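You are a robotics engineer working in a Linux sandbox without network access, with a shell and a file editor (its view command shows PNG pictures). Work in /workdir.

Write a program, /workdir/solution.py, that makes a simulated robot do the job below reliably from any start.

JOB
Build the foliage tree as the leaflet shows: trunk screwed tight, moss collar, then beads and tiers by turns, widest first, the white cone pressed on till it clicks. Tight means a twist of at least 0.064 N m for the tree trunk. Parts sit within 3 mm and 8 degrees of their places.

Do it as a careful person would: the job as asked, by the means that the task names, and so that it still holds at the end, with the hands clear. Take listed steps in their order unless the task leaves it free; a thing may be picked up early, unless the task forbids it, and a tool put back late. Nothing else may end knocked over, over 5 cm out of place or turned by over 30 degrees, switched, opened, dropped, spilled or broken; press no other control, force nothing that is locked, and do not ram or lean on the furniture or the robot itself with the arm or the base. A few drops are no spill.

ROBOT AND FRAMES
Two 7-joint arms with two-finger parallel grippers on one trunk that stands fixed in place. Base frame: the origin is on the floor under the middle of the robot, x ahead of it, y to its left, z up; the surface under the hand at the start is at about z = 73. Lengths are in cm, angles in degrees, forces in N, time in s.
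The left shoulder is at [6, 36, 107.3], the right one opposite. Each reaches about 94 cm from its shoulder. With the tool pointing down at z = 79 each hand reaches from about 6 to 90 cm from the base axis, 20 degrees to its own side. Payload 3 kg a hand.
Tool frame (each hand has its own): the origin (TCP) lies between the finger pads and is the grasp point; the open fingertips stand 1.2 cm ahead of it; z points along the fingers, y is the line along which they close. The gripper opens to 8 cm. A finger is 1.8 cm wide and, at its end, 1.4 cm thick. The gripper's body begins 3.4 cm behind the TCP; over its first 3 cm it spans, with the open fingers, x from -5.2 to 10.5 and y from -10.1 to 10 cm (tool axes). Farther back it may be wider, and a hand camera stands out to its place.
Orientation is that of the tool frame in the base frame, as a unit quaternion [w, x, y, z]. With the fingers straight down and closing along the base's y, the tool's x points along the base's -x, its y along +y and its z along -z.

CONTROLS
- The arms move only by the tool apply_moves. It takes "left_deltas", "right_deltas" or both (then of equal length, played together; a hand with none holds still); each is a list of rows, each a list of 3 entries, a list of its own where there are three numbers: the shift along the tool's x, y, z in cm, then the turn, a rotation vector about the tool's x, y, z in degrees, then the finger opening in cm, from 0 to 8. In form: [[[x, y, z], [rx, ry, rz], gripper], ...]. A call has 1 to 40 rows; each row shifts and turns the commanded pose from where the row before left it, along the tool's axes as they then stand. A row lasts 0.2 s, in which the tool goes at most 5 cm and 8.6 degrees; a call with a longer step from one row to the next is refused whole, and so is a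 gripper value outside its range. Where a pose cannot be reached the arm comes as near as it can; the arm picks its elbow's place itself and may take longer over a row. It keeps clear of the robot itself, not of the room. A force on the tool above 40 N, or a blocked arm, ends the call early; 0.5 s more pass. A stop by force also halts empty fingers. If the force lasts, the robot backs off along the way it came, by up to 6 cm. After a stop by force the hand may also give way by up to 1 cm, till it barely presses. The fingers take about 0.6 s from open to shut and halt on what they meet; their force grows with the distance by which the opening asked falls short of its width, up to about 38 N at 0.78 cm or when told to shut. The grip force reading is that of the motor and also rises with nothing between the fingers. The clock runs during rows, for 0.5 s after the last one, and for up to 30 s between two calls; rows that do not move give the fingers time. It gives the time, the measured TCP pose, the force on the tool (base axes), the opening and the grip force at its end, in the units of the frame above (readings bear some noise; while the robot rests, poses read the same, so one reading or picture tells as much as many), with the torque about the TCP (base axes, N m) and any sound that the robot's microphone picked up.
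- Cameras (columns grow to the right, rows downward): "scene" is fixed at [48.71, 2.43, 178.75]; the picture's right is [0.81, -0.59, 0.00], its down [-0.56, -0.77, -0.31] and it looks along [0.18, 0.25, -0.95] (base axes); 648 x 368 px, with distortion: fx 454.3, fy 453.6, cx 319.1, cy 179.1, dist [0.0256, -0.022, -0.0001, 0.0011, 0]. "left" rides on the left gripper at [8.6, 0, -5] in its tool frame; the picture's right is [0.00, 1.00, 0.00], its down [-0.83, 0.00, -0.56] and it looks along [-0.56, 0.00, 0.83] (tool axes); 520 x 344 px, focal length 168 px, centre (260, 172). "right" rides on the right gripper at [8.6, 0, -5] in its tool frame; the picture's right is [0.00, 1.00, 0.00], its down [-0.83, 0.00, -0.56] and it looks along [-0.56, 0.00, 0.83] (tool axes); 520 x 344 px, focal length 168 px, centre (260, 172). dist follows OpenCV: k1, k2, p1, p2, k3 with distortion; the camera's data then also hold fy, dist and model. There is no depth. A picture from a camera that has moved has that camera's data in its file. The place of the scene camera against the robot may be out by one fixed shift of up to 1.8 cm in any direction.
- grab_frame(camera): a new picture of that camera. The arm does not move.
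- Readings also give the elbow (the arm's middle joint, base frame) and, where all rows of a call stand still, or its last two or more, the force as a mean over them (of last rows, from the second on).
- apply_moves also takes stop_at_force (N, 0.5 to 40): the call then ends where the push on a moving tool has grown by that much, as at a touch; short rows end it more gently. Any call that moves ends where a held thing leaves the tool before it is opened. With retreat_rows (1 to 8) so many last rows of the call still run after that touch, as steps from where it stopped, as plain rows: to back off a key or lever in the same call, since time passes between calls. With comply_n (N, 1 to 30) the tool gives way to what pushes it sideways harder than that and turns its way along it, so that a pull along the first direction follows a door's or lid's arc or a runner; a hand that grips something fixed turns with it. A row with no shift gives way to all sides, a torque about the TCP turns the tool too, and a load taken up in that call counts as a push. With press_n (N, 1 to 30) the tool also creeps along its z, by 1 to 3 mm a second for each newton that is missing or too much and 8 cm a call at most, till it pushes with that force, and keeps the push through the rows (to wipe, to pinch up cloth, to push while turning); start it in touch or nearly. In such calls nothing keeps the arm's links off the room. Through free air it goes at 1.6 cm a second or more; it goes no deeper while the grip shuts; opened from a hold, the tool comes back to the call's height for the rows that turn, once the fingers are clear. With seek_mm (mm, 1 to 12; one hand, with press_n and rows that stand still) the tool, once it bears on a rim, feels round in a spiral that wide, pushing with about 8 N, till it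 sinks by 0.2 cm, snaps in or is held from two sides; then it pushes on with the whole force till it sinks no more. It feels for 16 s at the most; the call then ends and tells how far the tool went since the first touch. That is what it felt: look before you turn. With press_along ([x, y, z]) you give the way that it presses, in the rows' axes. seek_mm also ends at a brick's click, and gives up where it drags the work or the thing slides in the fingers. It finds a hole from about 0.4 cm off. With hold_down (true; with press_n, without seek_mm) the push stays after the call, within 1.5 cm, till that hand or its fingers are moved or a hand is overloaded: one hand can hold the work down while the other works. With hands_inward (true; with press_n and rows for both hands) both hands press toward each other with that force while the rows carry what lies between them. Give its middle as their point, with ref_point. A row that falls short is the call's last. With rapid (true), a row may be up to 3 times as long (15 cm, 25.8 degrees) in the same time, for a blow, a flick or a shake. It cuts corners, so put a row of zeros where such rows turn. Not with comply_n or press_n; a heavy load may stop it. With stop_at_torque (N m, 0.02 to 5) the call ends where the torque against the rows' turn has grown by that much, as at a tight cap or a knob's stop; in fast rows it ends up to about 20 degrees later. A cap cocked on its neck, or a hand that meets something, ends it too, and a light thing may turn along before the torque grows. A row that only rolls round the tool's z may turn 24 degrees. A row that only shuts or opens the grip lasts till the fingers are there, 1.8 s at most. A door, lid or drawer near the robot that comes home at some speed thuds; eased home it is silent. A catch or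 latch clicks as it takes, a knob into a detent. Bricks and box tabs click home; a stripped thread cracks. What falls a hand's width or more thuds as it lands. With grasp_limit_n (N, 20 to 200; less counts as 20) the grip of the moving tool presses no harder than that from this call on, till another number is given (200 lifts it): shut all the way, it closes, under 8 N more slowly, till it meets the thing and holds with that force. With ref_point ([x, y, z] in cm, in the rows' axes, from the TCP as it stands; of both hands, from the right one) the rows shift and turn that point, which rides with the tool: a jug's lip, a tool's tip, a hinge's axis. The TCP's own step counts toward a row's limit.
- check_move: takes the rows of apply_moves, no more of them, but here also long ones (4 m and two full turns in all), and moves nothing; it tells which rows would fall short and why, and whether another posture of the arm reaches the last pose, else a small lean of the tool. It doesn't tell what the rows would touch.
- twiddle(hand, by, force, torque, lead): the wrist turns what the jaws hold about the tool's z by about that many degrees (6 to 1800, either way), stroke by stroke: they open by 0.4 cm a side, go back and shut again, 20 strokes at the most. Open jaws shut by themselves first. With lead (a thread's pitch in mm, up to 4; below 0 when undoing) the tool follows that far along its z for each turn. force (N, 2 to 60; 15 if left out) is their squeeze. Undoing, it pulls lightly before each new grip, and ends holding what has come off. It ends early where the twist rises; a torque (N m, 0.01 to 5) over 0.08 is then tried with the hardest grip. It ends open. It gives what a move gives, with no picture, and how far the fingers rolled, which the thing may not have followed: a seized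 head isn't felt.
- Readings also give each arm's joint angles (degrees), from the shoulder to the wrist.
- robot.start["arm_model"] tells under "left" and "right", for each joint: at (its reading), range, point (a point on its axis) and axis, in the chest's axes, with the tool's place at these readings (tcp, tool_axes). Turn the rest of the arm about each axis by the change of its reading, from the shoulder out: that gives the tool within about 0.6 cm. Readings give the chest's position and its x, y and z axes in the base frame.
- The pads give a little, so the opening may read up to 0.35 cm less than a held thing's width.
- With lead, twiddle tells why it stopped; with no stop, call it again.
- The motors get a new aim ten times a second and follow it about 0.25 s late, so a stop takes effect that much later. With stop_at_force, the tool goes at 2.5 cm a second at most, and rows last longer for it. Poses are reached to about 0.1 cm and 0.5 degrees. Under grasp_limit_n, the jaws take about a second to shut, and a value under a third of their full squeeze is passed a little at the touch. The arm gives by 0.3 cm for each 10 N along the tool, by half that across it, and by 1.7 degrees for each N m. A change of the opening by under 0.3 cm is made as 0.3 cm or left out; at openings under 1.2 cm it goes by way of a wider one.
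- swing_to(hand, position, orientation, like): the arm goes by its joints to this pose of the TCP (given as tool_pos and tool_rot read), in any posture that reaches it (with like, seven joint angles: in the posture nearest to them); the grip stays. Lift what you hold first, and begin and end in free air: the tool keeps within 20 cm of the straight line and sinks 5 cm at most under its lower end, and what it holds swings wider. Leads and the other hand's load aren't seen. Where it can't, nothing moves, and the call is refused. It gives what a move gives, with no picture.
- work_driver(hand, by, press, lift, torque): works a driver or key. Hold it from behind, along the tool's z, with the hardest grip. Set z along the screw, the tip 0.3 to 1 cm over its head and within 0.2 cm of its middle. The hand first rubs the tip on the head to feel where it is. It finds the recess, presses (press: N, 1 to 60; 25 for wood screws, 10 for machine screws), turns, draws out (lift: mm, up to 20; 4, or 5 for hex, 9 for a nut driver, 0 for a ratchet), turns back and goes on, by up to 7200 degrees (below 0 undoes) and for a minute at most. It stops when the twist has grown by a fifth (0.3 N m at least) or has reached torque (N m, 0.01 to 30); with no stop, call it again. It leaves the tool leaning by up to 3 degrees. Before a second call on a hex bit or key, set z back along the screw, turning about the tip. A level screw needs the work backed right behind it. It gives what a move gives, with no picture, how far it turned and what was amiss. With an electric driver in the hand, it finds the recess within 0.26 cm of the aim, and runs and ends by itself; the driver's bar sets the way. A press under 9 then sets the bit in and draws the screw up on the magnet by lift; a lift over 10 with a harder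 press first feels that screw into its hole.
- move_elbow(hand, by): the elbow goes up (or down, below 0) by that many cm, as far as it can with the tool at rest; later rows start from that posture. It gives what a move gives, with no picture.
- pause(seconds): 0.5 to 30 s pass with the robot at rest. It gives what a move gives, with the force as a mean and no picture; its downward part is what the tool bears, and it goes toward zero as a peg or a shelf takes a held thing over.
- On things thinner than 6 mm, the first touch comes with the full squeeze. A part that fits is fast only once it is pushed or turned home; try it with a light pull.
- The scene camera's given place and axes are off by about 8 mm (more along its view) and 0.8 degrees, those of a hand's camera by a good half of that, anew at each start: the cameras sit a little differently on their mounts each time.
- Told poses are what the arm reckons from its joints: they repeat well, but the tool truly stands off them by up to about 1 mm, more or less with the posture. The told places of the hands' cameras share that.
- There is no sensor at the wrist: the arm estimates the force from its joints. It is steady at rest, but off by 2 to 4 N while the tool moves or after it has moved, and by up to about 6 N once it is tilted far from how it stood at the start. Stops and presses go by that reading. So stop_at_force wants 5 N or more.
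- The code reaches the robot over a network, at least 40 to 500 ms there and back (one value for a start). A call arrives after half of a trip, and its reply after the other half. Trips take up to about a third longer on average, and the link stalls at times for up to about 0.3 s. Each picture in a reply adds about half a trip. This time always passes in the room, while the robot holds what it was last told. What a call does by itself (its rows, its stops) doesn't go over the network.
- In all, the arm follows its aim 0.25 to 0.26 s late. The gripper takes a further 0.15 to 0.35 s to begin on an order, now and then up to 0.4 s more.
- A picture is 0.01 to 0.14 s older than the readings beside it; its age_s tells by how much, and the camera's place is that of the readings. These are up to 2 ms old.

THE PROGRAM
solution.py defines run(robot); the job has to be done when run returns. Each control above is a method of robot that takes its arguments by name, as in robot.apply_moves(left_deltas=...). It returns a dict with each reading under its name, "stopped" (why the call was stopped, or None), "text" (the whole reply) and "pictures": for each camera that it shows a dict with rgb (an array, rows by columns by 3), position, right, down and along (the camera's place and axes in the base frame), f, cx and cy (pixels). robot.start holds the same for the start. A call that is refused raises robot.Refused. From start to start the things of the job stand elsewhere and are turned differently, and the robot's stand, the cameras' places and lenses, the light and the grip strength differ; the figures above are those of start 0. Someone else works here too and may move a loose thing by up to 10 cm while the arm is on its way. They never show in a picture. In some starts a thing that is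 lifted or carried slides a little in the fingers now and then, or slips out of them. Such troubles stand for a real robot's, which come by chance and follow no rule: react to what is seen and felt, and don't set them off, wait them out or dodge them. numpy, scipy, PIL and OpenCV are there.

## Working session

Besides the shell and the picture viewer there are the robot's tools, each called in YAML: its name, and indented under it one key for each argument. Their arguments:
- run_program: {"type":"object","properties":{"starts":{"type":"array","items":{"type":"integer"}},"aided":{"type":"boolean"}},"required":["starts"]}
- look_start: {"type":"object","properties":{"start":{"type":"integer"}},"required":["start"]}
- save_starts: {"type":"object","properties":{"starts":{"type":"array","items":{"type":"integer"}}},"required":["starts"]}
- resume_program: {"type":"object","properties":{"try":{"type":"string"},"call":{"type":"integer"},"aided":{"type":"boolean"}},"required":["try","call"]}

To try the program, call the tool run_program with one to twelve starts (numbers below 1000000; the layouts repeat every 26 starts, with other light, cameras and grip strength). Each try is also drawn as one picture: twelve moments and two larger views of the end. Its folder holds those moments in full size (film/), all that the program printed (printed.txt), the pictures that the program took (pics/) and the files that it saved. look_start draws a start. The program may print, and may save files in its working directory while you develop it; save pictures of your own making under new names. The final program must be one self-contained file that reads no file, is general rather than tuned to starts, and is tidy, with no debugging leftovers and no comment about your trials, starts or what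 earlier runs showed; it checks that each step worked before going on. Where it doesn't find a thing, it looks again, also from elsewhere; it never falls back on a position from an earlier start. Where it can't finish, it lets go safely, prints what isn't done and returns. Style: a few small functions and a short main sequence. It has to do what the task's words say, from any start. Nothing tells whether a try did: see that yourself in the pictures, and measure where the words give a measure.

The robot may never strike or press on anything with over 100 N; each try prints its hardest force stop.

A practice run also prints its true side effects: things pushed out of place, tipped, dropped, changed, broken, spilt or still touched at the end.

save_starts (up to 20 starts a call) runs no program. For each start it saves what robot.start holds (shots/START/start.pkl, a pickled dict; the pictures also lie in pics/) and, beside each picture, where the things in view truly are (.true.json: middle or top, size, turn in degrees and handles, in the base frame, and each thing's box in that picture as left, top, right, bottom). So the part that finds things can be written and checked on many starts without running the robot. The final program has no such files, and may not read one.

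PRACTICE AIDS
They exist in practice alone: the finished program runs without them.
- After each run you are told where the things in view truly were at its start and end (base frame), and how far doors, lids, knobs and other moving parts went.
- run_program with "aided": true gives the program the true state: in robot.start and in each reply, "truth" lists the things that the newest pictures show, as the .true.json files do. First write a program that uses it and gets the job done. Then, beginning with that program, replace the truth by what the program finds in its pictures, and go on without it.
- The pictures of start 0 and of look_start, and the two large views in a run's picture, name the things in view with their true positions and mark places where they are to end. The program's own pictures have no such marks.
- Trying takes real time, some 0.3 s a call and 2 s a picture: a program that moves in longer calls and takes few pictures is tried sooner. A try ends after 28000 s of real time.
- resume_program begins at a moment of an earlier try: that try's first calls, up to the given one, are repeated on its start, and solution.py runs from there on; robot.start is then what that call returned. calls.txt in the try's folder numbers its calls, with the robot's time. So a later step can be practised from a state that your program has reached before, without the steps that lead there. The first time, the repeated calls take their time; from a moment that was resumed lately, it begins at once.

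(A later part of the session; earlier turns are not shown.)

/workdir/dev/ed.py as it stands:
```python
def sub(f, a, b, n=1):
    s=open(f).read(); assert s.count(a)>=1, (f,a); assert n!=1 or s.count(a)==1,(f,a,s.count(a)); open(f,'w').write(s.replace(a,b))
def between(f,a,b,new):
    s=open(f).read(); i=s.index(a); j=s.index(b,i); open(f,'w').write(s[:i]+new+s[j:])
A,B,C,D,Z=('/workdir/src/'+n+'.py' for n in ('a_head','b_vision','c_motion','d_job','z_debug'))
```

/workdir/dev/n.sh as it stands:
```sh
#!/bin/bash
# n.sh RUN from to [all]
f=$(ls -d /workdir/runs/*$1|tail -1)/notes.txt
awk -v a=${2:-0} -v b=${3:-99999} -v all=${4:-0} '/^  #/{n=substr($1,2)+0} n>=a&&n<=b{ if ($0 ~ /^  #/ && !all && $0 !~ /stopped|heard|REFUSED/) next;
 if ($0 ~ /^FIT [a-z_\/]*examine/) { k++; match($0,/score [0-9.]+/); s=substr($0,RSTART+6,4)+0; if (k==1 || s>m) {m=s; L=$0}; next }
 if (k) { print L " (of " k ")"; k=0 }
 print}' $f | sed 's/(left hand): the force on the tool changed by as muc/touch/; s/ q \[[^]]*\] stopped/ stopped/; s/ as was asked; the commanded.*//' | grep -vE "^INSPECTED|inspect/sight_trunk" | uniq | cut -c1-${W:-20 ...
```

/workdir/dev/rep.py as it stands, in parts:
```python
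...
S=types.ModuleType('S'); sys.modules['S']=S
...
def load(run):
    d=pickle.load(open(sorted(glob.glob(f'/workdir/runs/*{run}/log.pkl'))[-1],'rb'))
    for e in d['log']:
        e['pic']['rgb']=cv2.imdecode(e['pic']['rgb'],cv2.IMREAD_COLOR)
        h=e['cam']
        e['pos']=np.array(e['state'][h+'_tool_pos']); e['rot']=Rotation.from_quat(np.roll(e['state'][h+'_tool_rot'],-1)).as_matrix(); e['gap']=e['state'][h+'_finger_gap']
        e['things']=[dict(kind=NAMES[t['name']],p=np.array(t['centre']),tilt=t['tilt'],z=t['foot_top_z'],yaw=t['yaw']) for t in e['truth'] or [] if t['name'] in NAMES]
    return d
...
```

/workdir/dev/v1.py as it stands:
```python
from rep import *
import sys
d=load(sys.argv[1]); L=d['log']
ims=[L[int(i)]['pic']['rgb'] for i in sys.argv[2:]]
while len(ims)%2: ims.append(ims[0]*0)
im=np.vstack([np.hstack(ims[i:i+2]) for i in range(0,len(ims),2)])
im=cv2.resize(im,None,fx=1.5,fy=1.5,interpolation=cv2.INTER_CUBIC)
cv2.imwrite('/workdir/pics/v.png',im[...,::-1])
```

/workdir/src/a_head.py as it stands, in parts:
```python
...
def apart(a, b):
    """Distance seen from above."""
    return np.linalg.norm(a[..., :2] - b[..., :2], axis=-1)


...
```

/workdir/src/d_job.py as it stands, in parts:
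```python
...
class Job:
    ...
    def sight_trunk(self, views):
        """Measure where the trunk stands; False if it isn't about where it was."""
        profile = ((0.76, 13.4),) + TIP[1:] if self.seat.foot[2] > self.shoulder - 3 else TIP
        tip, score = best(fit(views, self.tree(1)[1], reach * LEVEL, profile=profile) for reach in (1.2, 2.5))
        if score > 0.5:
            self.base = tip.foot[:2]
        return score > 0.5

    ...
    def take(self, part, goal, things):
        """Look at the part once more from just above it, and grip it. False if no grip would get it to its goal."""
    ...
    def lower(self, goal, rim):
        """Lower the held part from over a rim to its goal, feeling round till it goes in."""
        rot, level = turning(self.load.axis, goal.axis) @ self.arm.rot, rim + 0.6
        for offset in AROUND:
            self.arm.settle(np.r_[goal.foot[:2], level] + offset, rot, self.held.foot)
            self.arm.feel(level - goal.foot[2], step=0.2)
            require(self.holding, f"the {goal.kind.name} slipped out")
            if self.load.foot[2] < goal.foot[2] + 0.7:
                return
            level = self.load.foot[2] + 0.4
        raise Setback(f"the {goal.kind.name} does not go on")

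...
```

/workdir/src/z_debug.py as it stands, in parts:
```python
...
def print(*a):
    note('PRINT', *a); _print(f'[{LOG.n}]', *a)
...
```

```bash
cd /workdir/dev; W=250 ./n.sh 024_start261 60 290 | cut -c1-250 | head -70
```

```text
FIT examine white cone pic17 score 0.59 foot [85.48 30.46 74.17] moved [ 0.5  -0.17  0.  ] axis [0. 0. 1.] err [ 0.08 -0.04] top 0.07 tilt 0 (of 1)
EXAMINED white cone [85.48 30.46 74.17] [0. 0. 1.] err [ 0.08 -0.04] top 0.07 tilt 0
SWING relocate/take room 3.4 z [ 0.16  0.07 -0.98] y [ 0.41 -0.91  0.  ] q [   7.   46.   -3.   57.   -3.   68. -150.]
FIT relocate/take white cone pic18 score 0.59 foot [85.47 30.49 74.17] moved [-0.01  0.03  0.  ] axis [0. 0. 1.] err [ 0.07 -0.01] top 0.07 tilt 0
GLIDE white cone True [69.49 59.38 80.76] [ -19.4   39.8   -0.7  104.9   -0.4   25.5 -175.7]
  #76 159s apply relocate/set_down [69.52, 59.38, 75.66] gap 1.98 F [-2.1, -0.1, 1.3] stopped in row 21 touch
FIT survey/find_trunk trunk pic21 score 0.60 foot [67.66 15.92 74.17] moved [-0.07  0.03  0.  ] axis [0. 0. 1.] err [-0.04 -0.08] top 0.17 tilt 0
SURVEY done=0 pic21 base(67.7,27.6):0.89 trunk(67.7,15.9):0.61 widest ti(82.7,57.4):0.49 wide tier(83.5,-2.6):0.64 middle ti(81.7,11.4):0.42 narrow ti(79.2,42.6):0.49 narrowest(69.2,50.1):0.62 moss coll(67.2,40.1):0.90 bead(79.7,27.4):0.89 bead(79.7,
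FIT examine bead pic23 score 0.64 foot [79.73 21.65 74.17] moved [0.   0.02 0.  ] axis [0. 0. 1.] err [ 0.03 -0.05] top 0.07 tilt 0 (of 1)
EXAMINED bead [79.73 21.65 74.17] [0. 0. 1.] err [ 0.03 -0.05] top 0.07 tilt 0
SWING relocate/take room 2.9 z [-0.12  0.13 -0.98] y [0.74 0.67 0.  ] q [ 21.  56. -21.  39.  10.  95. -40.]
FIT relocate/take bead pic24 score 0.72 foot [79.74 21.64 74.17] moved [ 0.   -0.01  0.  ] axis [0. 0. 1.] err [ 0.04 -0.06] top 0.07 tilt 0
GLIDE bead True [64.92  3.97 90.68] [ 43.4  38.1 -17.5  87.9   8.1  64.9 -23.5]
FIT survey/find_trunk trunk pic27 score 0.59 foot [67.66 15.87 74.17] moved [-0.07 -0.02  0.  ] axis [0. 0. 1.] err [-0.04 -0.13] top 0.17 tilt 0
SURVEY done=0 pic27 base(67.7,27.6):0.89 trunk(67.7,15.9):0.59 widest ti(82.5,57.4):0.48 wide tier(83.2,-2.6):0.63 middle ti(81.5,11.6):0.41 narrow ti(79.5,42.4):0.49 narrowest(69.5,50.1):0.63 moss coll(67.2,40.1):0.90 bead(79.7,27.4):0.87 bead(79.7,
FIT examine bead pic29 score 0.66 foot [79.7  27.45 74.17] moved [-0.03  0.06  0.  ] axis [0. 0. 1.] err [ 0.1  -0.05] top 0.07 tilt 0 (of 1)
EXAMINED bead [79.7  27.45 74.17] [0. 0. 1.] err [ 0.1  -0.05] top 0.07 tilt 0
SWING relocate/take room 3.0 z [ 0.17 -0.04 -0.98] y [-0.21 -0.98 -0.  ] q [  -9.   33.   20.   82.  -12.   57. -179.]
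FIT relocate/take bead pic30 score 0.69 foot [79.68 27.45 74.17] moved [-0.02  0.    0.  ] axis [0. 0. 1.] err [ 0.08 -0.05] top 0.07 tilt 0
  #140 316s apply relocate/set_down/glide [76.55, 19.5, 90.6] gap 0.0 F [-1.7, 0.8, -0.4] q [-3, 38, 19, 93, -18, 41, -168] heard: thud | stopped in row 3 (left hand): the held thing left the tool; the comman
PRINT Setback: stopped in row 3 (left hand): the held thing left the tool; the commanded pose is now the measured one
FIT survey/find_trunk trunk pic33 score 0.59 foot [67.65 16.   74.17] moved [-0.33 -0.13  0.  ] axis [0. 0. 1.] err [-0.05  0.  ] top 0.17 tilt 0
SURVEY done=0 pic33 base(67.7,27.6):0.90 trunk(68.0,16.1):0.58 widest ti(82.5,57.4):0.50 wide tier(83.2,-2.9):0.61 middle ti(81.7,11.1):0.41 narrow ti(79.2,42.4):0.49 narrowest(69.2,50.1):0.63 moss coll(67.2,40.1):0.90 bead(65.0,4.1):0.89 bead(76.5,2
FIT examine trunk pic35 score 0.68 foot [67.71 15.99 74.17] moved [ 0.06 -0.01  0.  ] axis [0. 0. 1.] err [ 0.01 -0.01] top 0.17 tilt 0 (of 1)
EXAMINED trunk [67.71 15.99 74.17] [0. 0. 1.] err [ 0.01 -0.01] top 0.17 tilt 0
SWING fetch/take room 11.7 z [ 0.  0. -1.] y [-0.21 -0.98  0.  ] q [  18.   19.    0.   98.    0.   62. -174.]
FIT fetch/take trunk pic36 score 0.75 foot [67.69 16.02 74.17] moved [-0.03  0.03  0.  ] axis [0. 0. 1.] err [-0.01  0.02] top 0.17 tilt 0
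SWING fetch/stand_trunk/carry room 15.6 z [ 0. -0. -1.] y [-0. -1.  0.] q [   8.   15.    0.  105.   -0.   60. -172.]
  #171 365s apply fetch/stand_trunk/carry [67.78, 27.48, 102.83] gap 0.0 F [-1.3, 0.7, -0.6] q [10, 15, -2, 105, 1, 60, -173] heard: thud | stopped in row 1 (left hand): the held thing left the tool; the comman
PRINT Setback: stopped in row 1 (left hand): the held thing left the tool; the commanded pose is now the measured one
FIT survey/find_trunk trunk pic39 score 0.29 foot [64.44  3.07 74.17] moved [-0.04 -0.06  0.  ] axis [0. 0. 1.] err [ -6.96 -32.43] top 7.87 tilt 114
FIT survey/find_trunk trunk pic39 score 0.53 foot [69.09 30.82 79.73] moved [-0.29  2.07  3.56] axis [ 0.48  0.82 -0.32] err [1.31 1.53] top -1.77 tilt 114
SURVEY done=0 pic39 base(67.7,27.6):0.82 trunk(64.5,3.1):0.23 trunk(66.5,4.1):0.13 trunk(76.2,32.6):0.09 trunk(76.2,32.4):0.11 trunk(65.7,5.9):0.13 trunk(67.7,6.9):0.18 trunk(73.7,39.1):0.19 trunk(73.2,38.9):0.32 trunk(72.0,35.9):0.50 trunk(71.7,34.4
FIT examine trunk pic41 score 0.59 foot [69.33 30.12 80.79] moved [ 0.24 -0.7   1.06] axis [ 0.32  0.82 -0.48] err [0.38 0.82] top -0.71 tilt 114 (of 3)
EXAMINED trunk [69.33 30.12 80.79] [ 0.32  0.82 -0.48] err [0.38 0.82] top -0.71 tilt 114
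SWING fetch/relocate/take room 3.3 z [-0.13 -0.32 -0.94] y [ 0.93 -0.37  0.  ] q [   2.   28.  -10.   85.   23.   78. -125.]
FIT fetch/relocate/take trunk pic42 score 0.56 foot [68.96 29.18 80.79] moved [-0.38 -0.94  0.  ] axis [ 0.32  0.82 -0.48] err [ 0.   -0.11] top -0.71 tilt 114
SWING fetch/relocate/set_down/carry None
PRINT Setback: the trunk can't be brought to its place
SWING recover/set_down/carry room 7.1 z [ 0.1   0.12 -0.99] y [ 0.75 -0.66 -0.  ] q [   7.   22.   -6.   96.   -6.   57. -127.]
FIT survey/find_trunk trunk pic45 score 0.42 foot [69.79 30.33 78.47] moved [-0.19 -0.06  0.  ] axis [0. 0. 1.] err [-4.21 -4.47] top 12.87 tilt 107
FIT survey/find_trunk trunk pic45 score 0.73 foot [69.74 30.01 79.18] moved [0.39 0.95 3.01] axis [ 0.63  0.73 -0.27] err [0.52 0.75] top -1.62 tilt 107
SURVEY done=0 pic45 base(67.7,27.6):0.82 trunk(70.0,30.4):0.28 trunk(66.5,4.4):0.14 trunk(73.0,19.9):0.12 trunk(81.0,39.6):0.12 trunk(75.0,36.6):0.22 trunk(74.2,35.6):0.34 trunk(74.2,34.9):0.46 trunk(74.2,34.1):0.40 trunk(77.5,40.1):0.17 trunk(66.0,8
FIT examine trunk pic47 score 0.72 foot [69.29 29.51 79.91] moved [-0.45 -0.5   0.74] axis [ 0.63  0.72 -0.3 ] err [0.07 0.17] top -0.89 tilt 107 (of 3)
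EXAMINED trunk [69.29 29.51 79.91] [ 0.63  0.72 -0.3 ] err [0.07 0.17] top -0.89 tilt 107
SWING fetch/relocate/take room 4.7 z [-0.11 -0.13 -0.98] y [ 0.75 -0.66 -0.  ] q [  -6.   36.    5.   72.    5.   80. -135.]
FIT fetch/relocate/take trunk pic48 score 0.73 foot [69.2  29.4  79.91] moved [-0.09 -0.11  0.  ] axis [ 0.63  0.72 -0.3 ] err [-0.02  0.06] top -0.89 tilt 107
  #237 swing_to REFUSED it found no way there; nothing moved
  #238 swing_to REFUSED it found no way there; nothing moved
  #239 swing_to REFUSED it found no way there; nothing moved
  #240 swing_to REFUSED it found no way there; nothing moved
  #241 swing_to REFUSED it found no way there; nothing moved
  #242 swing_to REFUSED it found no way there; nothing moved
  #243 swing_to REFUSED it found no way there; nothing moved
SWING fetch/relocate/set_down/carry room 2.5 z [-0.31  0.94  0.13] y [ 0.95  0.31 -0.  ] q [ 13.  41. -22.  95. -76.  95. -49.]
  #247 512s apply fetch/relocate/set_down [65.19, 63.17, 85.23] gap 1.49 F [-0.9, 0.8, 2.0] stopped in row 21 touch
FIT survey/find_trunk trunk pic51 score 0.65 foot [64.7  64.82 74.17] moved [-0.28  0.93  0.  ] axis [0. 0. 1.] err [0.   0.42] top 0.17 tilt 0
SURVEY done=0 pic51 base(67.7,27.6):0.88 trunk(65.0,63.9):0.52 widest ti(82.5,57.4):0.47 wide tier(83.5,-2.9):0.63 middle ti(81.5,11.4):0.40 narrow ti(79.2,42.4):0.50 narrowest(69.2,50.1):0.63 moss coll(67.2,40.1):0.90 bead(76.5,20.1):0.89 bead(79.7,
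FIT examine trunk pic53 score 0.81 foot [64.72 64.5  74.17] moved [ 0.02 -0.32  0.  ] axis [0. 0. 1.] err [0.02 0.1 ] top 0.17 tilt 0 (of 1)
EXAMINED trunk [64.72 64.5  74.17] [0. 0. 1.] err [0.02 0.1 ] top 0.17 tilt 0
SWING fetch/take room 11.6 z [ 0.  0. -1.] y [ 0.41 -0.91  0.  ] q [ -26.   20.    0.   97.    0.   63. -182.]
FIT fetch/take trunk pic54 score 0.79 foot [64.76 64.5  74.17] moved [0.04 0.01 0.  ] axis [0. 0. 1.] err [0.06 0.1 ] top 0.17 tilt 0
SWING fetch/stand_trunk/carry room 15.6 z [-0.  0. -1.] y [-0. -1. -0.] q [   8.   15.    0.  105.    0.   60. -173.]
  #282 580s apply ch/stand_trunk/touch_off [67.69, 24.57, 90.71] gap 1.54 F [-0.1, 0.9, 1.0] stopped in row 20 touch
TOUCHED trunk slid 0.00 [67.63 24.66 80.37]
FIT fetch/stand_trunk trunk pic55 score 0.78 foot [67.46 24.67 80.35] moved [-0.16  0.02  0.  ] axis [ 0.01 -0.01  1.  ] err [-0.05  0.01] top 0.04 tilt 0
FIT fetch/stand_trunk base pic55 score 0.50 foot [67.6  27.54 74.17] moved [-0.13 -0.09  0.  ] axis [0. 0. 1.] err [-0.1   0.04] top -1.33 tilt 0
  #289 589s apply fetch/stand_trunk/lower [67.79, 27.5, 91.1] gap 1.54 F [-0.4, 0.8, 0.1] stopped in row 10 touch
LOWERED trunk [67.68 27.5  78.55] goal [67.6  27.54 78.17]
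```

```bash
cd /workdir/dev; cat > t57.py <<'EOF'
from rep import *
d=load('024_start259'); L=d['log']
for i,e in enumerate(L):
    if 520<e['n']<1000 and e['tag'].startswith('inspect') and L[i-1]['tag']!=e['tag']:
        print(i,e['n'],'done',e['done'],[(t['kind'][:6],t['p'].tolist(),t['tilt']) for t in e['things'] if S.apart(t['p'],np.array([67.7,27.5]))<3 and t['p'][2]>82])
EOF
python t57.py; W=220 ./n.sh 024_start259 795 930 | grep -v "^SURVEY" | head -44;  W=220 ./n.sh 024_start259 560 626 | grep -v "^SURVEY" | tail -22
```

```text
98 542 done 6 [('wide t', [67.7, 27.4, 83.4], 0), ('bead', [67.7, 27.5, 84.8], 0), ('bead', [67.7, 27.5, 82.3], 0), ('trunk', [67.7, 27.4, 85.7], 0)]
106 590 done 7 [('wide t', [67.7, 27.4, 83.4], 0), ('bead', [67.8, 27.5, 84.8], 0), ('middle', [67.7, 27.4, 85.7], 0), ('bead', [67.7, 27.5, 82.3], 0), ('trunk', [67.7, 27.4, 85.7], 0)]
114 728 done 8 [('wide t', [67.9, 27.3, 83.4], 0), ('bead', [67.9, 27.3, 84.8], 0), ('middle', [67.9, 27.3, 85.7], 0), ('bead', [67.9, 27.3, 82.3], 0), ('trunk', [67.9, 27.3, 85.7], 0)]
122 864 done 8 [('wide t', [68.0, 27.3, 83.4], 0), ('bead', [68.0, 27.3, 84.8], 0), ('middle', [68.0, 27.3, 85.7], 0), ('bead', [68.0, 27.3, 82.3], 0), ('trunk', [68.0, 27.3, 85.7], 0)]
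130 912 done 8 [('wide t', [68.1, 27.3, 83.4], 0), ('bead', [68.1, 27.3, 84.8], 0), ('middle', [68.1, 27.3, 85.7], 0), ('bead', [68.1, 27.3, 82.3], 0), ('bead', [68.0, 27.3, 87.4], 0), ('trunk', [68.0, 27.3, 85.7], 0)]
138 964 done 9 [('wide t', [68.1, 27.3, 83.4], 0), ('bead', [68.1, 27.3, 84.8], 0), ('middle', [68.1, 27.3, 85.7], 0), ('bead', [68.1, 27.3, 82.3], 0), ('narrow', [68.0, 27.3, 88.6], 0), ('bead', [68.0, 27.3, 87.4], 0), ('trunk', [68.0, 27.3, 85.7], 0)]
  #798 1678s apply fetch/mount_part/lower [68.24, 27.33, 92.62] gap 2.36 F [-2.8, -0.8, 0.6] stopped in row 4 touchh
  #803 1684s apply fetch/mount_part/lower [68.22, 27.46, 92.59] gap 2.36 F [-1.0, -1.9, 0.1] stopped in row 5 touchh
  #806 1688s apply fetch/mount_part/lower [68.09, 27.59, 92.51] gap 2.36 F [-1.0, -2.5, 0.0] stopped in row 6 touchh
  #811 1694s apply fetch/mount_part/lower [67.86, 27.59, 92.42] gap 2.36 F [1.5, -2.3, 1.2] stopped in row 6 touchh
  #814 1698s apply fetch/mount_part/lower [67.72, 27.48, 92.44] gap 2.36 F [1.3, -0.5, 1.3] stopped in row 5 touchh
  #817 1702s apply fetch/mount_part/lower [67.74, 27.29, 92.49] gap 2.36 F [1.7, 0.2, 0.9] stopped in row 5 touchh
  #822 1708s apply fetch/mount_part/lower [67.81, 27.13, 92.56] gap 2.36 F [0.8, 2.1, 1.6] stopped in row 5 touchh
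  #825 1712s apply fetch/mount_part/lower [68.07, 27.03, 92.59] gap 2.36 F [-0.6, 1.4, -0.6] stopped in row 5 touchh
  #830 1718s apply fetch/mount_part/lower [68.22, 27.14, 92.52] gap 2.36 F [-1.5, 0.6, 0.6] stopped in row 5 touchh
PRINT Setback: the bead does not go on
GLIDE bead False [68.22 27.14 92.52] [ 10.7  27.6  -1.8 100.5  -3.9  60.7 -24.3]
SWING recover/set_down/carry room 5.0 z [ 0.05  0.16 -0.99] y [ 0.95 -0.31  0.  ] q [ 33.  40.  -6.  65.  -6.  76. -78.]
SWING free_tip/straddle room 17.5 z [ 0.  0. -1.] y [0. 1. 0.] q [  8.  15.   0. 104.   0.  60.   8.]
SWING free_tip/straddle room 17.5 z [ 0.  0. -1.] y [0.99 0.1  0.  ] q [  8.  15.   0. 104.   0.  60. -76.]
FIT examine bead pic128 score 0.58 foot [72.18  2.64 74.16] moved [ 0.17 -0.12  0.  ] axis [0. 0. 1.] err [-0.02 -0.06] top 0.06 tilt 0 (of 1)
EXAMINED bead [72.18  2.64 74.16] [0. 0. 1.] err [-0.02 -0.06] top 0.06 tilt 0
SWING fetch/take room 5.1 z [ 0.05  0.17 -0.98] y [ 0.95 -0.31  0.  ] q [ 33.  40.  -6.  65.  -6.  77. -78.]
FIT fetch/take bead pic129 score 0.63 foot [72.16  2.6  74.16] moved [-0.02 -0.04  0.  ] axis [0. 0. 1.] err [-0.04 -0.1 ] top 0.06 tilt 0
SWING fetch/mount_part/carry room 7.4 z [-0.14  0.11 -0.98] y [0.59 0.81 0.  ] q [ 12.  21.  -3.  95.  -4.  74. -26.]
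  #900 1865s apply tch/mount_part/touch_off [68.61, 28.17, 94.77] gap 2.36 F [0.2, 0.7, 3.5] stopped in row 13 touch
TOUCHED bead slid -0.12 [68.68 28.1  94.  ]
LOWERED bead [68.   27.39 89.34] goal [68.03 27.33 89.26]
FIT examine middle tier pic104 score 0.69 foot [81.69 11.36 75.06] moved [ 0.18 -0.4   0.  ] axis [0. 0. 1.] err [-0.01  0.06] top 0.06 tilt 0 (of 1)
EXAMINED middle tier [81.69 11.36 75.06] [0. 0. 1.] err [-0.01  0.06] top 0.06 tilt 0
SWING fetch/take room 6.5 z [ 0.17 -0.04 -0.98] y [-0.21 -0.98 -0.  ] q [  19.   45.   -1.   60.   -1.   65. -174.]
FIT fetch/take middle tier pic105 score 0.71 foot [81.69 11.35 75.06] moved [-0.   -0.01  0.  ] axis [0. 0. 1.] err [-0.01  0.05] top 0.06 tilt 0
SWING fetch/mount_part/carry room 8.2 z [ 0.17  0.   -0.98] y [ 0. -1. -0.] q [   9.   10.   -1.  114.   -2.   46. -171.]
  #578 1302s apply tch/mount_part/touch_off [67.77, 26.41, 95.37] gap 2.64 F [-0.7, -0.3, 2.0] stopped in row 13 touch
TOUCHED middle tier slid -0.07 [67.78 26.4  93.97]
LOWERED middle tier [67.76 27.42 88.79] goal [67.73 27.46 88.66]
FIT examine bead pic112 score 0.58 foot [72.29  2.99 74.16] moved [ 0.03 -0.02  0.  ] axis [0. 0. 1.] err [-0.01 -0.01] top 0.06 tilt 0 (of 1)
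EXAMINED bead [72.29  2.99 74.16] [0. 0. 1.] err [-0.01 -0.01] top 0.06 tilt 0
SWING fetch/take room 5.0 z [ 0.09  0.15 -0.98] y [ 0.87 -0.5   0.  ] q [ 33.  38.  -7.  69.  -6.  73. -90.]
FIT fetch/take bead pic113 score 0.63 foot [72.28  3.   74.16] moved [-0.01  0.    0.  ] axis [0. 0. 1.] err [-0.02 -0.  ] top 0.06 tilt 0
SWING fetch/mount_part/carry room 7.5 z [-0.12  0.13 -0.98] y [ 0.74  0.67 -0.  ] q [ 13.  19.  -4.  97.  -5.  72. -37.]
  #626 1398s apply tch/mount_part/touch_off [68.54, 28.2, 94.87] gap 2.36 F [0.0, -0.3, 1.8] stopped in row 14 touch
```

```bash
cd /workdir/dev; cat > t58.py <<'EOF'
import glob,re,collections
C=collections.defaultdict(list)
for r in sorted(glob.glob('/workdir/runs/02[3-9]_start*/notes.txt')):
    k=0
    for l in open(r):
        if l.startswith('TOUCHED'): k=0; name=l.split(' slid')[0][8:]; slid=l.split('slid ')[1][:5]
        if re.match(r'  #\d+ \S+ apply \S*(part|trunk)/lower.*stopped',l): k+=1
        if l.startswith('LOWERED') or 'does not go on' in l: C[name.split()[-1]].append((k,r.split('/')[3][-3:],slid))
for n,v in C.items():
    print(n,len(v),collections.Counter(x[0] for x in v),[x for x in v if x[0]>(n in('trunk','cone'))])
EOF
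python t58.py; grep -h "apply.*mount_part/touch_off.*stopped" ../runs/024_start259/notes.txt | cut -c1-110; grep -c . ../runs/024_start259/notes.txt; grep "MOUNT" ../runs/024_start259/notes.txt;  grep "inspect/sight" ../runs/024_start259/notes.txt | cut -c1-170 | sed -n '13,22p'
```

```text
trunk 24 Counter({1: 24}) []
collar 23 Counter({0: 22, 4: 1}) [(4, '256', '-0.07')]
bead 102 Counter({0: 82, 1: 6, 3: 5, 16: 4, 4: 3, 2: 1, 6: 1}) [(2, '240', '-0.04'), (1, '243', '-0.19'), (1, '243', '0.01 '), (1, '244', '-0.13'), (3, '245', '-0.04'), (3, '247', '-0.09'), (1, '250', '-0.07'), (16, '251', '-0.14'), (1, '251', '-0.08'), (4, '252', '-0.06'), (16, '254', '-0.17'), (4, '257', '-0.11'), (3, '257', '-0.12'), (3, '257', '-0.10'), (16, '259', '-0.07'), (16, '259', '-0.20'), (3, '260', '-0.07'), (4, '260', '-0.09'), (1, '261', '-0.10'), (6, '262', '-0.08')]
tier 92 Counter({0: 88, 1: 3, 2: 1}) [(2, '249', '-0.02'), (1, '251', '-0.04'), (1, '258', '-0.04'), (1, '262', '-0.05')]
cone 17 Counter({1: 13, 2: 2, 0: 2}) [(2, '244', '-0.00'), (2, '251', '-0.00')]
  #257 648s apply tch/mount_part/touch_off [67.77, 28.49, 94.9] gap 4.92 F [0.1, -0.3, 0.2] q [4, 32, 3, 89, 0
  #305 754s apply tch/mount_part/touch_off [67.66, 28.45, 94.81] gap 2.36 F [1.4, -0.9, 2.0] q [5, 32, 1, 89, 
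  #382 909s apply tch/mount_part/touch_off [67.75, 26.38, 95.56] gap 2.52 F [-1.4, 0.7, 1.5] q [13, 15, -4, 12
  #432 1007s apply tch/mount_part/touch_off [68.01, 28.5, 94.97] gap 2.52 F [0.6, 0.0, 1.7] q [10, 32, -3, 88,
  #480 1108s apply tch/mount_part/touch_off [68.57, 26.67, 95.67] gap 2.5 F [-1.3, -0.2, 1.3] q [10, 18, 2, 11
  #530 1208s apply tch/mount_part/touch_off [67.72, 26.34, 94.8] gap 2.36 F [-0.1, 0.0, 0.4] q [14, 15, -5, 12
  #578 1302s apply tch/mount_part/touch_off [67.77, 26.41, 95.37] gap 2.64 F [-0.7, -0.3, 2.0] q [10, 17, -1, 
  #626 1398s apply tch/mount_part/touch_off [68.54, 28.2, 94.87] gap 2.36 F [0.0, -0.3, 1.8] q [12, 26, -4, 10
  #766 1636s apply tch/mount_part/touch_off [68.76, 28.38, 94.65] gap 2.38 F [0.9, -0.3, 2.3] q [11, 26, -3, 9
  #900 1865s apply tch/mount_part/touch_off [68.61, 28.17, 94.77] gap 2.36 F [0.2, 0.7, 3.5] q [11, 27, -3, 98
  #952 1973s apply tch/mount_part/touch_off [67.91, 28.48, 95.49] gap 2.52 F [0.5, -0.8, 2.6] q [4, 32, 3, 88,
  #1002 2072s apply tch/mount_part/touch_off [68.06, 26.26, 95.4] gap 2.32 F [-1.5, 1.0, 2.0] q [10, 15, -1, 1
  #1103 2274s apply tch/mount_part/touch_off [68.12, 28.4, 95.62] gap 2.7 F [-0.2, -0.7, 2.9] q [8, 32, -1, 87
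  #1151 2367s apply tch/mount_part/touch_off [67.98, 26.41, 94.96] gap 1.98 F [-1.1, 1.1, 0.2] q [11, 16, -2, 
1231
MOUNT [ 8.36  0.42 -5.11] [-0.   -0.1   0.07] worst 1.5 floor 74.16
FIT inspect/sight_trunk trunk pic91 score 0.83 foot [67.76 27.44 78.16] moved [0.04 0.02 0.  ] axis [0. 0. 1.] err [0.06 0.04] top 0.06 tilt 0
FIT inspect/sight_trunk trunk pic91 score 0.83 foot [67.76 27.45 78.16] moved [0.04 0.03 0.  ] axis [0. 0. 1.] err [0.06 0.05] top 0.06 tilt 0
FIT inspect/sight_trunk trunk pic99 score 0.84 foot [67.73 27.46 78.16] moved [-0.03  0.01  0.  ] axis [0. 0. 1.] err [0.03 0.06] top 0.06 tilt 0
FIT inspect/sight_trunk trunk pic99 score 0.84 foot [67.73 27.46 78.16] moved [-0.03  0.01  0.  ] axis [0. 0. 1.] err [0.03 0.06] top 0.06 tilt 0
FIT inspect/sight_trunk trunk pic107 score 0.78 foot [67.74 27.43 78.16] moved [ 0.01 -0.03  0.  ] axis [0. 0. 1.] err [0.04 0.03] top 0.06 tilt 0
FIT inspect/sight_trunk trunk pic107 score 0.78 foot [67.74 27.44 78.16] moved [ 0.01 -0.02  0.  ] axis [0. 0. 1.] err [0.04 0.04] top 0.06 tilt 0
FIT inspect/sight_trunk trunk pic115 score 0.77 foot [67.98 27.32 78.16] moved [ 0.25 -0.11  0.  ] axis [0. 0. 1.] err [0.08 0.02] top 0.06 tilt 0
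FIT inspect/sight_trunk trunk pic115 score 0.77 foot [67.99 27.32 78.16] moved [ 0.25 -0.11  0.  ] axis [0. 0. 1.] err [0.09 0.02] top 0.06 tilt 0
FIT inspect/sight_trunk trunk pic123 score 0.78 foot [68.03 27.33 78.16] moved [0.05 0.01 0.  ] axis [0. 0. 1.] err [0.03 0.03] top 0.06 tilt 0
FIT inspect/sight_trunk trunk pic123 score 0.78 foot [68.03 27.33 78.16] moved [0.04 0.01 0.  ] axis [0. 0. 1.] err [0.03 0.03] top 0.06 tilt 0
```

```bash
cd /workdir/dev; cat > t59.py <<'EOF'
import glob,re,collections,numpy as np
np.set_printoptions(precision=2,suppress=True,linewidth=200)
def vec(s): return np.array([float(x) for x in s.replace(',',' ').split()])
rows=[]
for r in sorted(glob.glob('/workdir/runs/02[3-9]_start*/notes.txt')):
    T=[]
    for l in open(r):
        if m:=re.match(r'FIT inspect/sight_trunk.*err \[([^\]]*)\]',l): berr=vec(m[1])
        if m:=re.match(r'FIT fetch/take.*err \[([^\]]*)\]',l): terr=vec(m[1])
        if m:=re.match(r'SWING fetch/take room \S+ z \[([^\]]*)\] y \[([^\]]*)\]',l): z0,y0=vec(m[1]),vec(m[2])
        if m:=re.match(r'SWING fetch/mount_part/carry room \S+ z \[([^\]]*)\] y \[([^\]]*)\]',l): z1,y1=vec(m[1]),vec(m[2])
        if m:=re.match(r'  #\d+ \S+ apply \S*take/seize \[([^\]]*)\] gap (\S+)',l): gap0=float(m[2])
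        if l.startswith('TOUCHED'): T=[]; name=l.split(' slid')[0][8:]; slid=l.split('slid ')[1][:5]
        if m:=re.match(r'  #\d+ \S+ apply \S*part/lower \[([^\]]*)\] gap (\S+).*stopped',l): T.append(vec(m[1])); gap=float(m[2])
        if m:=re.match(r'  #\d+ \S+ apply \S*part/touch_off \[([^\]]*)\] gap (\S+).*stopped',l): gap=float(m[2]); zt=vec(m[1])[2]
        if (m:=re.match(r'LOWERED bead \[([^\]]*)\] goal \[([^\]]*)\]',l)) or 'bead does not go on' in l:
            off=(vec(m[1])-vec(m[2]))[:2] if m else np.zeros(2)
            F=lambda y,v: np.array([v@[y[1],-y[0]],v@y[:2]])
            rows.append((len(T),gap0,gap,float(slid),np.degrees(np.arccos(-z1[2]))))
            if T: print(r.split('/')[3][-3:],len(T),'gap',gap0,gap,'slid',slid,'y',y1[:2],'off w',off,'tool',F(y1,off),'base err(tool)',F(y1,berr),'take err(tool)',F(y0,terr),'depth',np.array([zt-t[2] for t in T[:6]]).round(1))
R=np.array(rows)
for lo,hi in ((0,2.42),(2.42,3)):
    m=(R[:,2]>lo)&(R[:,2]<=hi); print(lo,hi,m.sum(),(R[m,0]>0).mean(),R[m].mean(0))
EOF
python t59.py
```

```text
240 2 gap 2.35 2.35 slid -0.04 y [0. 1.] off w [ 0.1  -0.02] tool [ 0.1  -0.02] base err(tool) [-0.03  0.  ] take err(tool) [-0.03  0.06] depth [2.5 3.7]
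243 1 gap 2.36 2.36 slid -0.19 y [0.2  0.98] off w [0.18 0.05] tool [0.17 0.09] base err(tool) [-0.01 -0.04] take err(tool) [ 0.04 -0.04] depth [3.3]
243 1 gap 2.51 2.36 slid 0.01  y [0.21 0.98] off w [ 0.13 -0.03] tool [ 0.13 -0.  ] base err(tool) [ 0.03 -0.  ] take err(tool) [ 0.07 -0.03] depth [1.8]
244 1 gap 2.35 2.35 slid -0.13 y [0.74 0.67] off w [0.07 0.01] tool [0.04 0.06] base err(tool) [-0.11 -0.01] take err(tool) [-0.   -0.04] depth [1.3]
245 3 gap 2.35 2.35 slid -0.04 y [-0.  1.] off w [-0.06  0.06] tool [-0.06  0.06] base err(tool) [0.   0.14] take err(tool) [0.05 0.01] depth [1.4 1.3 1.3]
247 3 gap 2.35 2.35 slid -0.09 y [-0.  1.] off w [-0.01  0.11] tool [-0.01  0.11] base err(tool) [0.04 0.09] take err(tool) [-0.01 -0.01] depth [1.4 1.2 1.2]
250 1 gap 2.37 2.37 slid -0.07 y [0.74 0.67] off w [ 0.19 -0.11] tool [0.21 0.07] base err(tool) [-0.04  0.1 ] take err(tool) [-0.04 -0.01] depth [1.]
251 16 gap 2.35 2.35 slid -0.14 y [0.21 0.98] off w [0. 0.] tool [0. 0.] base err(tool) [ 1.06 -0.57] take err(tool) [0.04 0.03] depth [-0. -0. -0. -0. -0.  0.]
251 1 gap 2.49 2.49 slid -0.08 y [0.21 0.98] off w [ 0.06 -0.03] tool [ 0.07 -0.02] base err(tool) [-0.11  0.05] take err(tool) [0.01 0.04] depth [2.9]
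252 4 gap 2.34 2.34 slid -0.06 y [0. 1.] off w [-0.16  0.  ] tool [-0.16  0.  ] base err(tool) [-0.01 -0.02] take err(tool) [-0.05 -0.01] depth [1.1 1.  1.  1.2]
254 16 gap 2.48 2.35 slid -0.17 y [-0.  1.] off w [0. 0.] tool [0. 0.] base err(tool) [-0.06  0.02] take err(tool) [-0.04  0.08] depth [2.2 2.2 2.1 2.1 2.2 2.1]
257 4 gap 2.34 2.34 slid -0.11 y [-0.  1.] off w [-0.11  0.03] tool [-0.11  0.03] base err(tool) [0.   0.05] take err(tool) [-0.06 -0.02] depth [1.3 1.1 1.2 1.3]
257 3 gap 2.34 2.34 slid -0.12 y [0.2  0.98] off w [-0.06  0.09] tool [-0.08  0.08] base err(tool) [0.03 0.05] take err(tool) [-0.01  0.01] depth [1.3 1.2 1.4]
257 3 gap 2.34 2.34 slid -0.10 y [0.21 0.98] off w [-0.08  0.03] tool [-0.08  0.01] base err(tool) [-0.08  0.04] take err(tool) [-0.06 -0.03] depth [1.4 1.1 1.2]
259 16 gap 2.44 2.36 slid -0.07 y [0.74 0.67] off w [0. 0.] tool [0. 0.] base err(tool) [-0.    0.06] take err(tool) [ 0.01 -0.02] depth [1.2 0.9 1.1 2.1 2.  2. ]
259 16 gap 2.44 2.36 slid -0.20 y [0.59 0.81] off w [0. 0.] tool [0. 0.] base err(tool) [0.06 0.07] take err(tool) [0.07 0.01] depth [1.1 1.  1.1 1.2 2.2 2.2]
260 3 gap 2.33 2.33 slid -0.07 y [-0.  1.] off w [0.09 0.13] tool [0.09 0.13] base err(tool) [-0.02  0.08] take err(tool) [-0.07 -0.02] depth [1.8 3.2 4. ]
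260 4 gap 2.4 2.33 slid -0.09 y [0.21 0.98] off w [-0.11  0.01] tool [-0.11 -0.01] base err(tool) [0.02 0.04] take err(tool) [-0.01 -0.02] depth [1.2 1.  1.  1.3]
261 1 gap 2.51 2.5 slid -0.10 y [0.21 0.98] off w [ 0.01 -0.04] tool [ 0.02 -0.04] base err(tool) [0.03 0.01] take err(tool) [ 0.04 -0.02] depth [3.6]
262 6 gap 2.35 2.35 slid -0.08 y [0.74 0.67] off w [ 0.05 -0.09] tool [ 0.1  -0.02] base err(tool) [ 0.07 -0.06] take err(tool) [ 0.1  -0.03] depth [1.3 1.2 1.2 1.  1.  1.2]
0 2.42 79 0.22784810126582278 [ 1.3   2.37  2.35 -0.07 17.38]
2.42 3 23 0.08695652173913043 [ 0.09  2.48  2.48 -0.09 18.82]
```

```bash
cd /workdir/dev; python - <<'EOF'
from ed import *
sub(D,'''            if self.load.foot[2] < goal.foot[2] + 0.7:
''','''            if self.load.foot[2] < max(goal.foot[2] + 0.7, rim - 1.8):
''')
EOF
W=200 ./n.sh 024_start253 346 560 | sed 's/wide tier.*bead([^)]*):[0-9.]*//' | head -32; python v1.py 024_start253 $(grep -m2 "SURVEY done=3" ../runs/024_start253/notes.txt | tail -1 | sed 's/.*pic\([0-9]*\).*/\1/' | awk '{print $1-2, $1-1, $1+9, $1+10}')
```

```text
PRINT TEST DROP widest tier [ 65.    31.57 100.15]
  #347 886s apply fetch/mount_part/carry [65.11, 31.56, 102.41] gap 4.21 F [0.0, -0.6, -0.4] q [9, 3, -5, 129, -3, 28, -173] heard: thud
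PRINT Setback: test drop
SWING free_tip/straddle room 17.5 z [ 0.  0. -1.] y [ 0. -1.  0.] q [   8.   14.    0.  106.   -0.   60. -172.]
SWING free_tip/straddle room 17.5 z [ 0.  0. -1.] y [ 0.99 -0.1   0.  ] q [  8.  14.   0. 106.  -0.  60. -88.]
SURVEY done=3 pic70 widest ti(79.3,11.5):0.24  bead(70.1
PRINT Setback: the widest tier is not in sight
SWING free_tip/straddle room 17.5 z [ 0.  0. -1.] y [ 0. -1.  0.] q [   8.   14.    0.  105.   -0.   60. -172.]
SWING free_tip/straddle room 17.5 z [ 0.  0. -1.] y [ 0.99 -0.1   0.  ] q [  8.  14.   0. 105.  -0.  60. -88.]
SURVEY done=3 pic75 widest ti(59.8,44.2):0.40  bead(64.6
FIT examine widest tier pic77 score 0.54 foot [61.97 46.36 75.07] moved [2.14 2.14 0.01] axis [0. 0. 1.] err [5.07 0.96] top 0.07 tilt 174 (of 8)
EXAMINED widest tier [61.97 46.36 75.06] [0. 0. 1.] err [5.07 0.96] top 0.06 tilt 174
SWING fetch/relocate/take room 5.3 z [ 0.33  0.07 -0.94] y [ 0.21 -0.98  0.  ] q [  -8.   -1.   -2.  133.   -1.   28. -178.]
FIT fetch/relocate/take widest tier pic78 score 0.55 foot [62.08 45.76 75.06] moved [ 0.12 -0.59  0.  ] axis [0. 0. 1.] err [5.18 0.36] top 0.06 tilt 174
PRINT Setback: the fingers missed the widest tier
SURVEY done=3 pic83 widest ti(59.8,44.0):0.33  bead(72.1
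FIT examine widest tier pic85 score 0.49 foot [60.31 44.78 74.72] moved [ 0.49  0.82 -1.34] axis [0. 0. 1.] err [ 3.41 -0.62] top -0.28 tilt 174 (of 3)
PRINT Setback: the widest tier has gone from its place
SURVEY done=3 pic90 widest ti(79.3,11.5):0.24  bead(72.1
PRINT Setback: the widest tier is not in sight
SWING free_tip/straddle room 17.5 z [ 0.  0. -1.] y [ 0. -1.  0.] q [   8.   14.    0.  106.   -0.   60. -172.]
SWING free_tip/straddle room 17.5 z [ 0.  0. -1.] y [ 0.99 -0.1   0.  ] q [  8.  14.   0. 106.  -0.  60. -88.]
SURVEY done=3 pic95 widest ti(59.8,44.2):0.38  bead(64.8
FIT examine widest tier pic97 score 0.53 foot [61.94 46.18 75.77] moved [ 2.12  1.96 -0.09] axis [-0.09 -0.06  0.99] err [4.98 0.74] top 0.76 tilt 174 (of 8)
PRINT Setback: the widest tier has gone from its place
SURVEY done=3 pic102 widest ti(59.8,44.2):0.34  bead(72.
FIT examine widest tier pic104 score 0.51 foot [58.59 43.61 73.33] moved [-1.24 -0.61 -1.73] axis [0. 0. 1.] err [ 1.69 -1.79] top -1.67 tilt 174 (of 3)
PRINT Setback: the widest tier has gone from its place
```

View /workdir/pics/v.png

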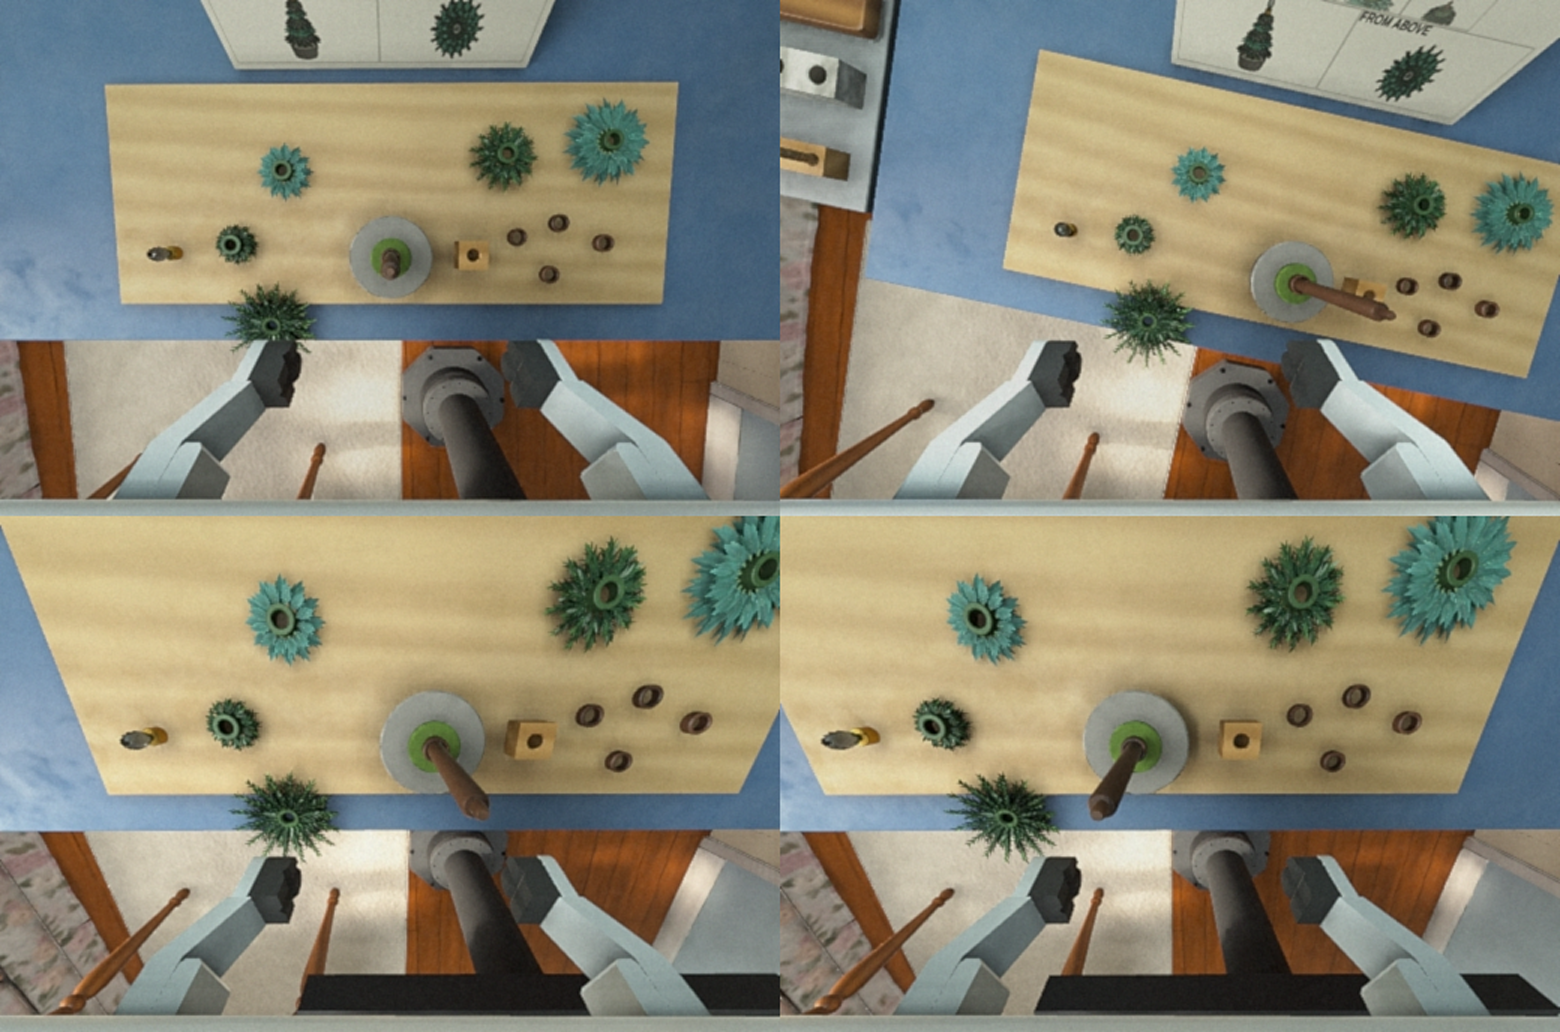

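```bash
cd /workdir/dev; cat t51.py; timeout 500 python t51.py 2>&1 | tail -32; timeout 300 python t50.py | grep "^024.*real"
```

```text
from rep import *
import os
for r in sorted(glob.glob('/workdir/runs/0[12]*_start*')):
    if not os.path.exists(r+'/log.pkl') or int(os.path.basename(r)[:3])<15: continue
    d=pickle.load(open(r+'/log.pkl','rb')); L=[e for e in d['log'] if e['truth']]
    # moves of parts between two pictures with no grip in between
    prev=None; out=[]
    S_=[e for e in L if e['tag'].startswith('survey')]
    for a,b in zip(S_[:-3:3],S_[3::3]):
        A=[(NAMES[t['name']],np.array(t['centre'])) for t in a['truth'] if t['name'] in NAMES]; B=[(NAMES[t['name']],np.array(t['centre'])) for t in b['truth'] if t['name'] in NAMES]
        gone=[(n,p) for n,p in A if min([np.linalg.norm(p-q) for m,q in B if m==n]+[99])>2]
        came=[(n,p) for n,p in B if min([np.linalg.norm(p-q) for m,q in A if m==n]+[99])>2]
        took=[(f['kind'],f['ends'][0]) for f in d['fits'] if f['tag'].endswith('take') and a['n']<d['log'][f['pic']]['n']<b['n'] and f['score']>0.55]
        for n,p in gone:
            if any(k==n and S.apart(p,q)<3 for k,q in took): continue
            for m,q in came:
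                if m==n and S.apart(p,q)<11: out.append(f"{n[:8]} {p[:2]}->{q[:2]} done{a['done']} ax{S.apart(q,np.array([67.7,27.5])):.0f} took {[k[:6] for k,_ in took]}")
    if out: print(os.path.basename(r),*out[:2],sep=' | ')
015_start101 | moss col [67.2 40. ]->[73.8 34.6] done0 ax9 took []
015_start104 | trunk [68.9 27.8]->[76.4 19.8] done0 ax12 took []
017_start0 | bead [79.7 33.3]->[73.  39.2] done0 ax13 took ['bead']
017_start5 | bead [86.3 23.7]->[76.7 26. ] done0 ax9 took []
018_start0 | narrowes [69.2 50. ]->[70.4 44.4] done11 ax17 took []
018_start1 | white co [65.4 -3.6]->[66.7 -6.3] done4 ax34 took ['bead']
018_start114 | white co [64.9 -3. ]->[63.9 -5.8] done4 ax34 took ['bead']
018_start115 | bead [79.7 33.3]->[87.2 35.6] done0 ax21 took ['bead'] | bead [87.2 35.6]->[81.  41.8] done0 ax20 took []
018_start117 | narrow t [79.7 42.7]->[85.7 37.3] done0 ax20 took ['bead'] | white co [66.3 -7.2]->[ 63.6 -10.1] done6 ax38 took ['bead']
018_start119 | narrow t [79.7 42.7]->[85.9 41.3] done0 ax23 took ['bead']
018_start2 | moss col [67.2 40. ]->[71.5 35.8] done0 ax9 took []
018_start3 | moss col [67.2 40. ]->[71.9 37.6] done0 ax11 took []
022_start10 | bead [70.2  9. ]->[65.9 12.2] done4 ax15 took []
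022_start115 | bead [79.7 21.7]->[74.6 22.9] done0 ax8 took []
022_start117 | white co [69.3 58.8]->[70.8 56.1] done10 ax29 took ['bead'] | white co [70.8 56.1]->[68.5 56.2] done12 ax29 took []
022_start230 | bead [79.7 21.7]->[73.  18.1] done0 ax11 took [] | moss col [67.6 27.5]->[68.1 25.1] done11 ax2 took ['narrow']
023_start242 | moss col [67.2 40. ]->[72.6 36.2] done0 ax10 took []
023_start243 | bead [79.7 33.3]->[75.4 36.2] done0 ax12 took ['bead']
023_start249 | bead [79.7 33.3]->[70.3 34.7] done0 ax8 took ['bead'] | trunk [66.2 -5.2]->[68.7 -3.1] done0 ax31 took []
024_start252 | bead [79.6 27.5]->[89.  25.2] done0 ax21 took []
024_start254 | bead [79.7 33.3]->[72.5 37. ] done0 ax11 took ['bead']
024_start256 | bead [79.6 27.5]->[88.4 24.2] done0 ax21 took []
024_start258 | narrow t [79.7 42.7]->[87.7 39.6] done2 ax23 took ['bead']
024_start259 | bead [70.2  9. ]->[62.8  9.7] done2 ax18 took []
024_start261 | trunk [71.4 35.5]->[74.  34.8] done0 ax10 took ['trunk']
024 259 real swing narrowest from [ 70.  47. 103.] to [69.7 47.2 75.2] tilt 0 d 0 axis 20
024 261 real apply bead from [77. 20. 91.] to [76.4 20.  74.7] tilt 0 d 1 axis 11
024 261 real apply trunk from [ 68.  27. 103.] to [71.4 35.5 77.4] tilt 114 d 9 axis 9
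024 262 real swing wide tier from [ 83.  -0. 104.] to [83.8 -0.5 74.9] tilt 0 d 0 axis 32
```

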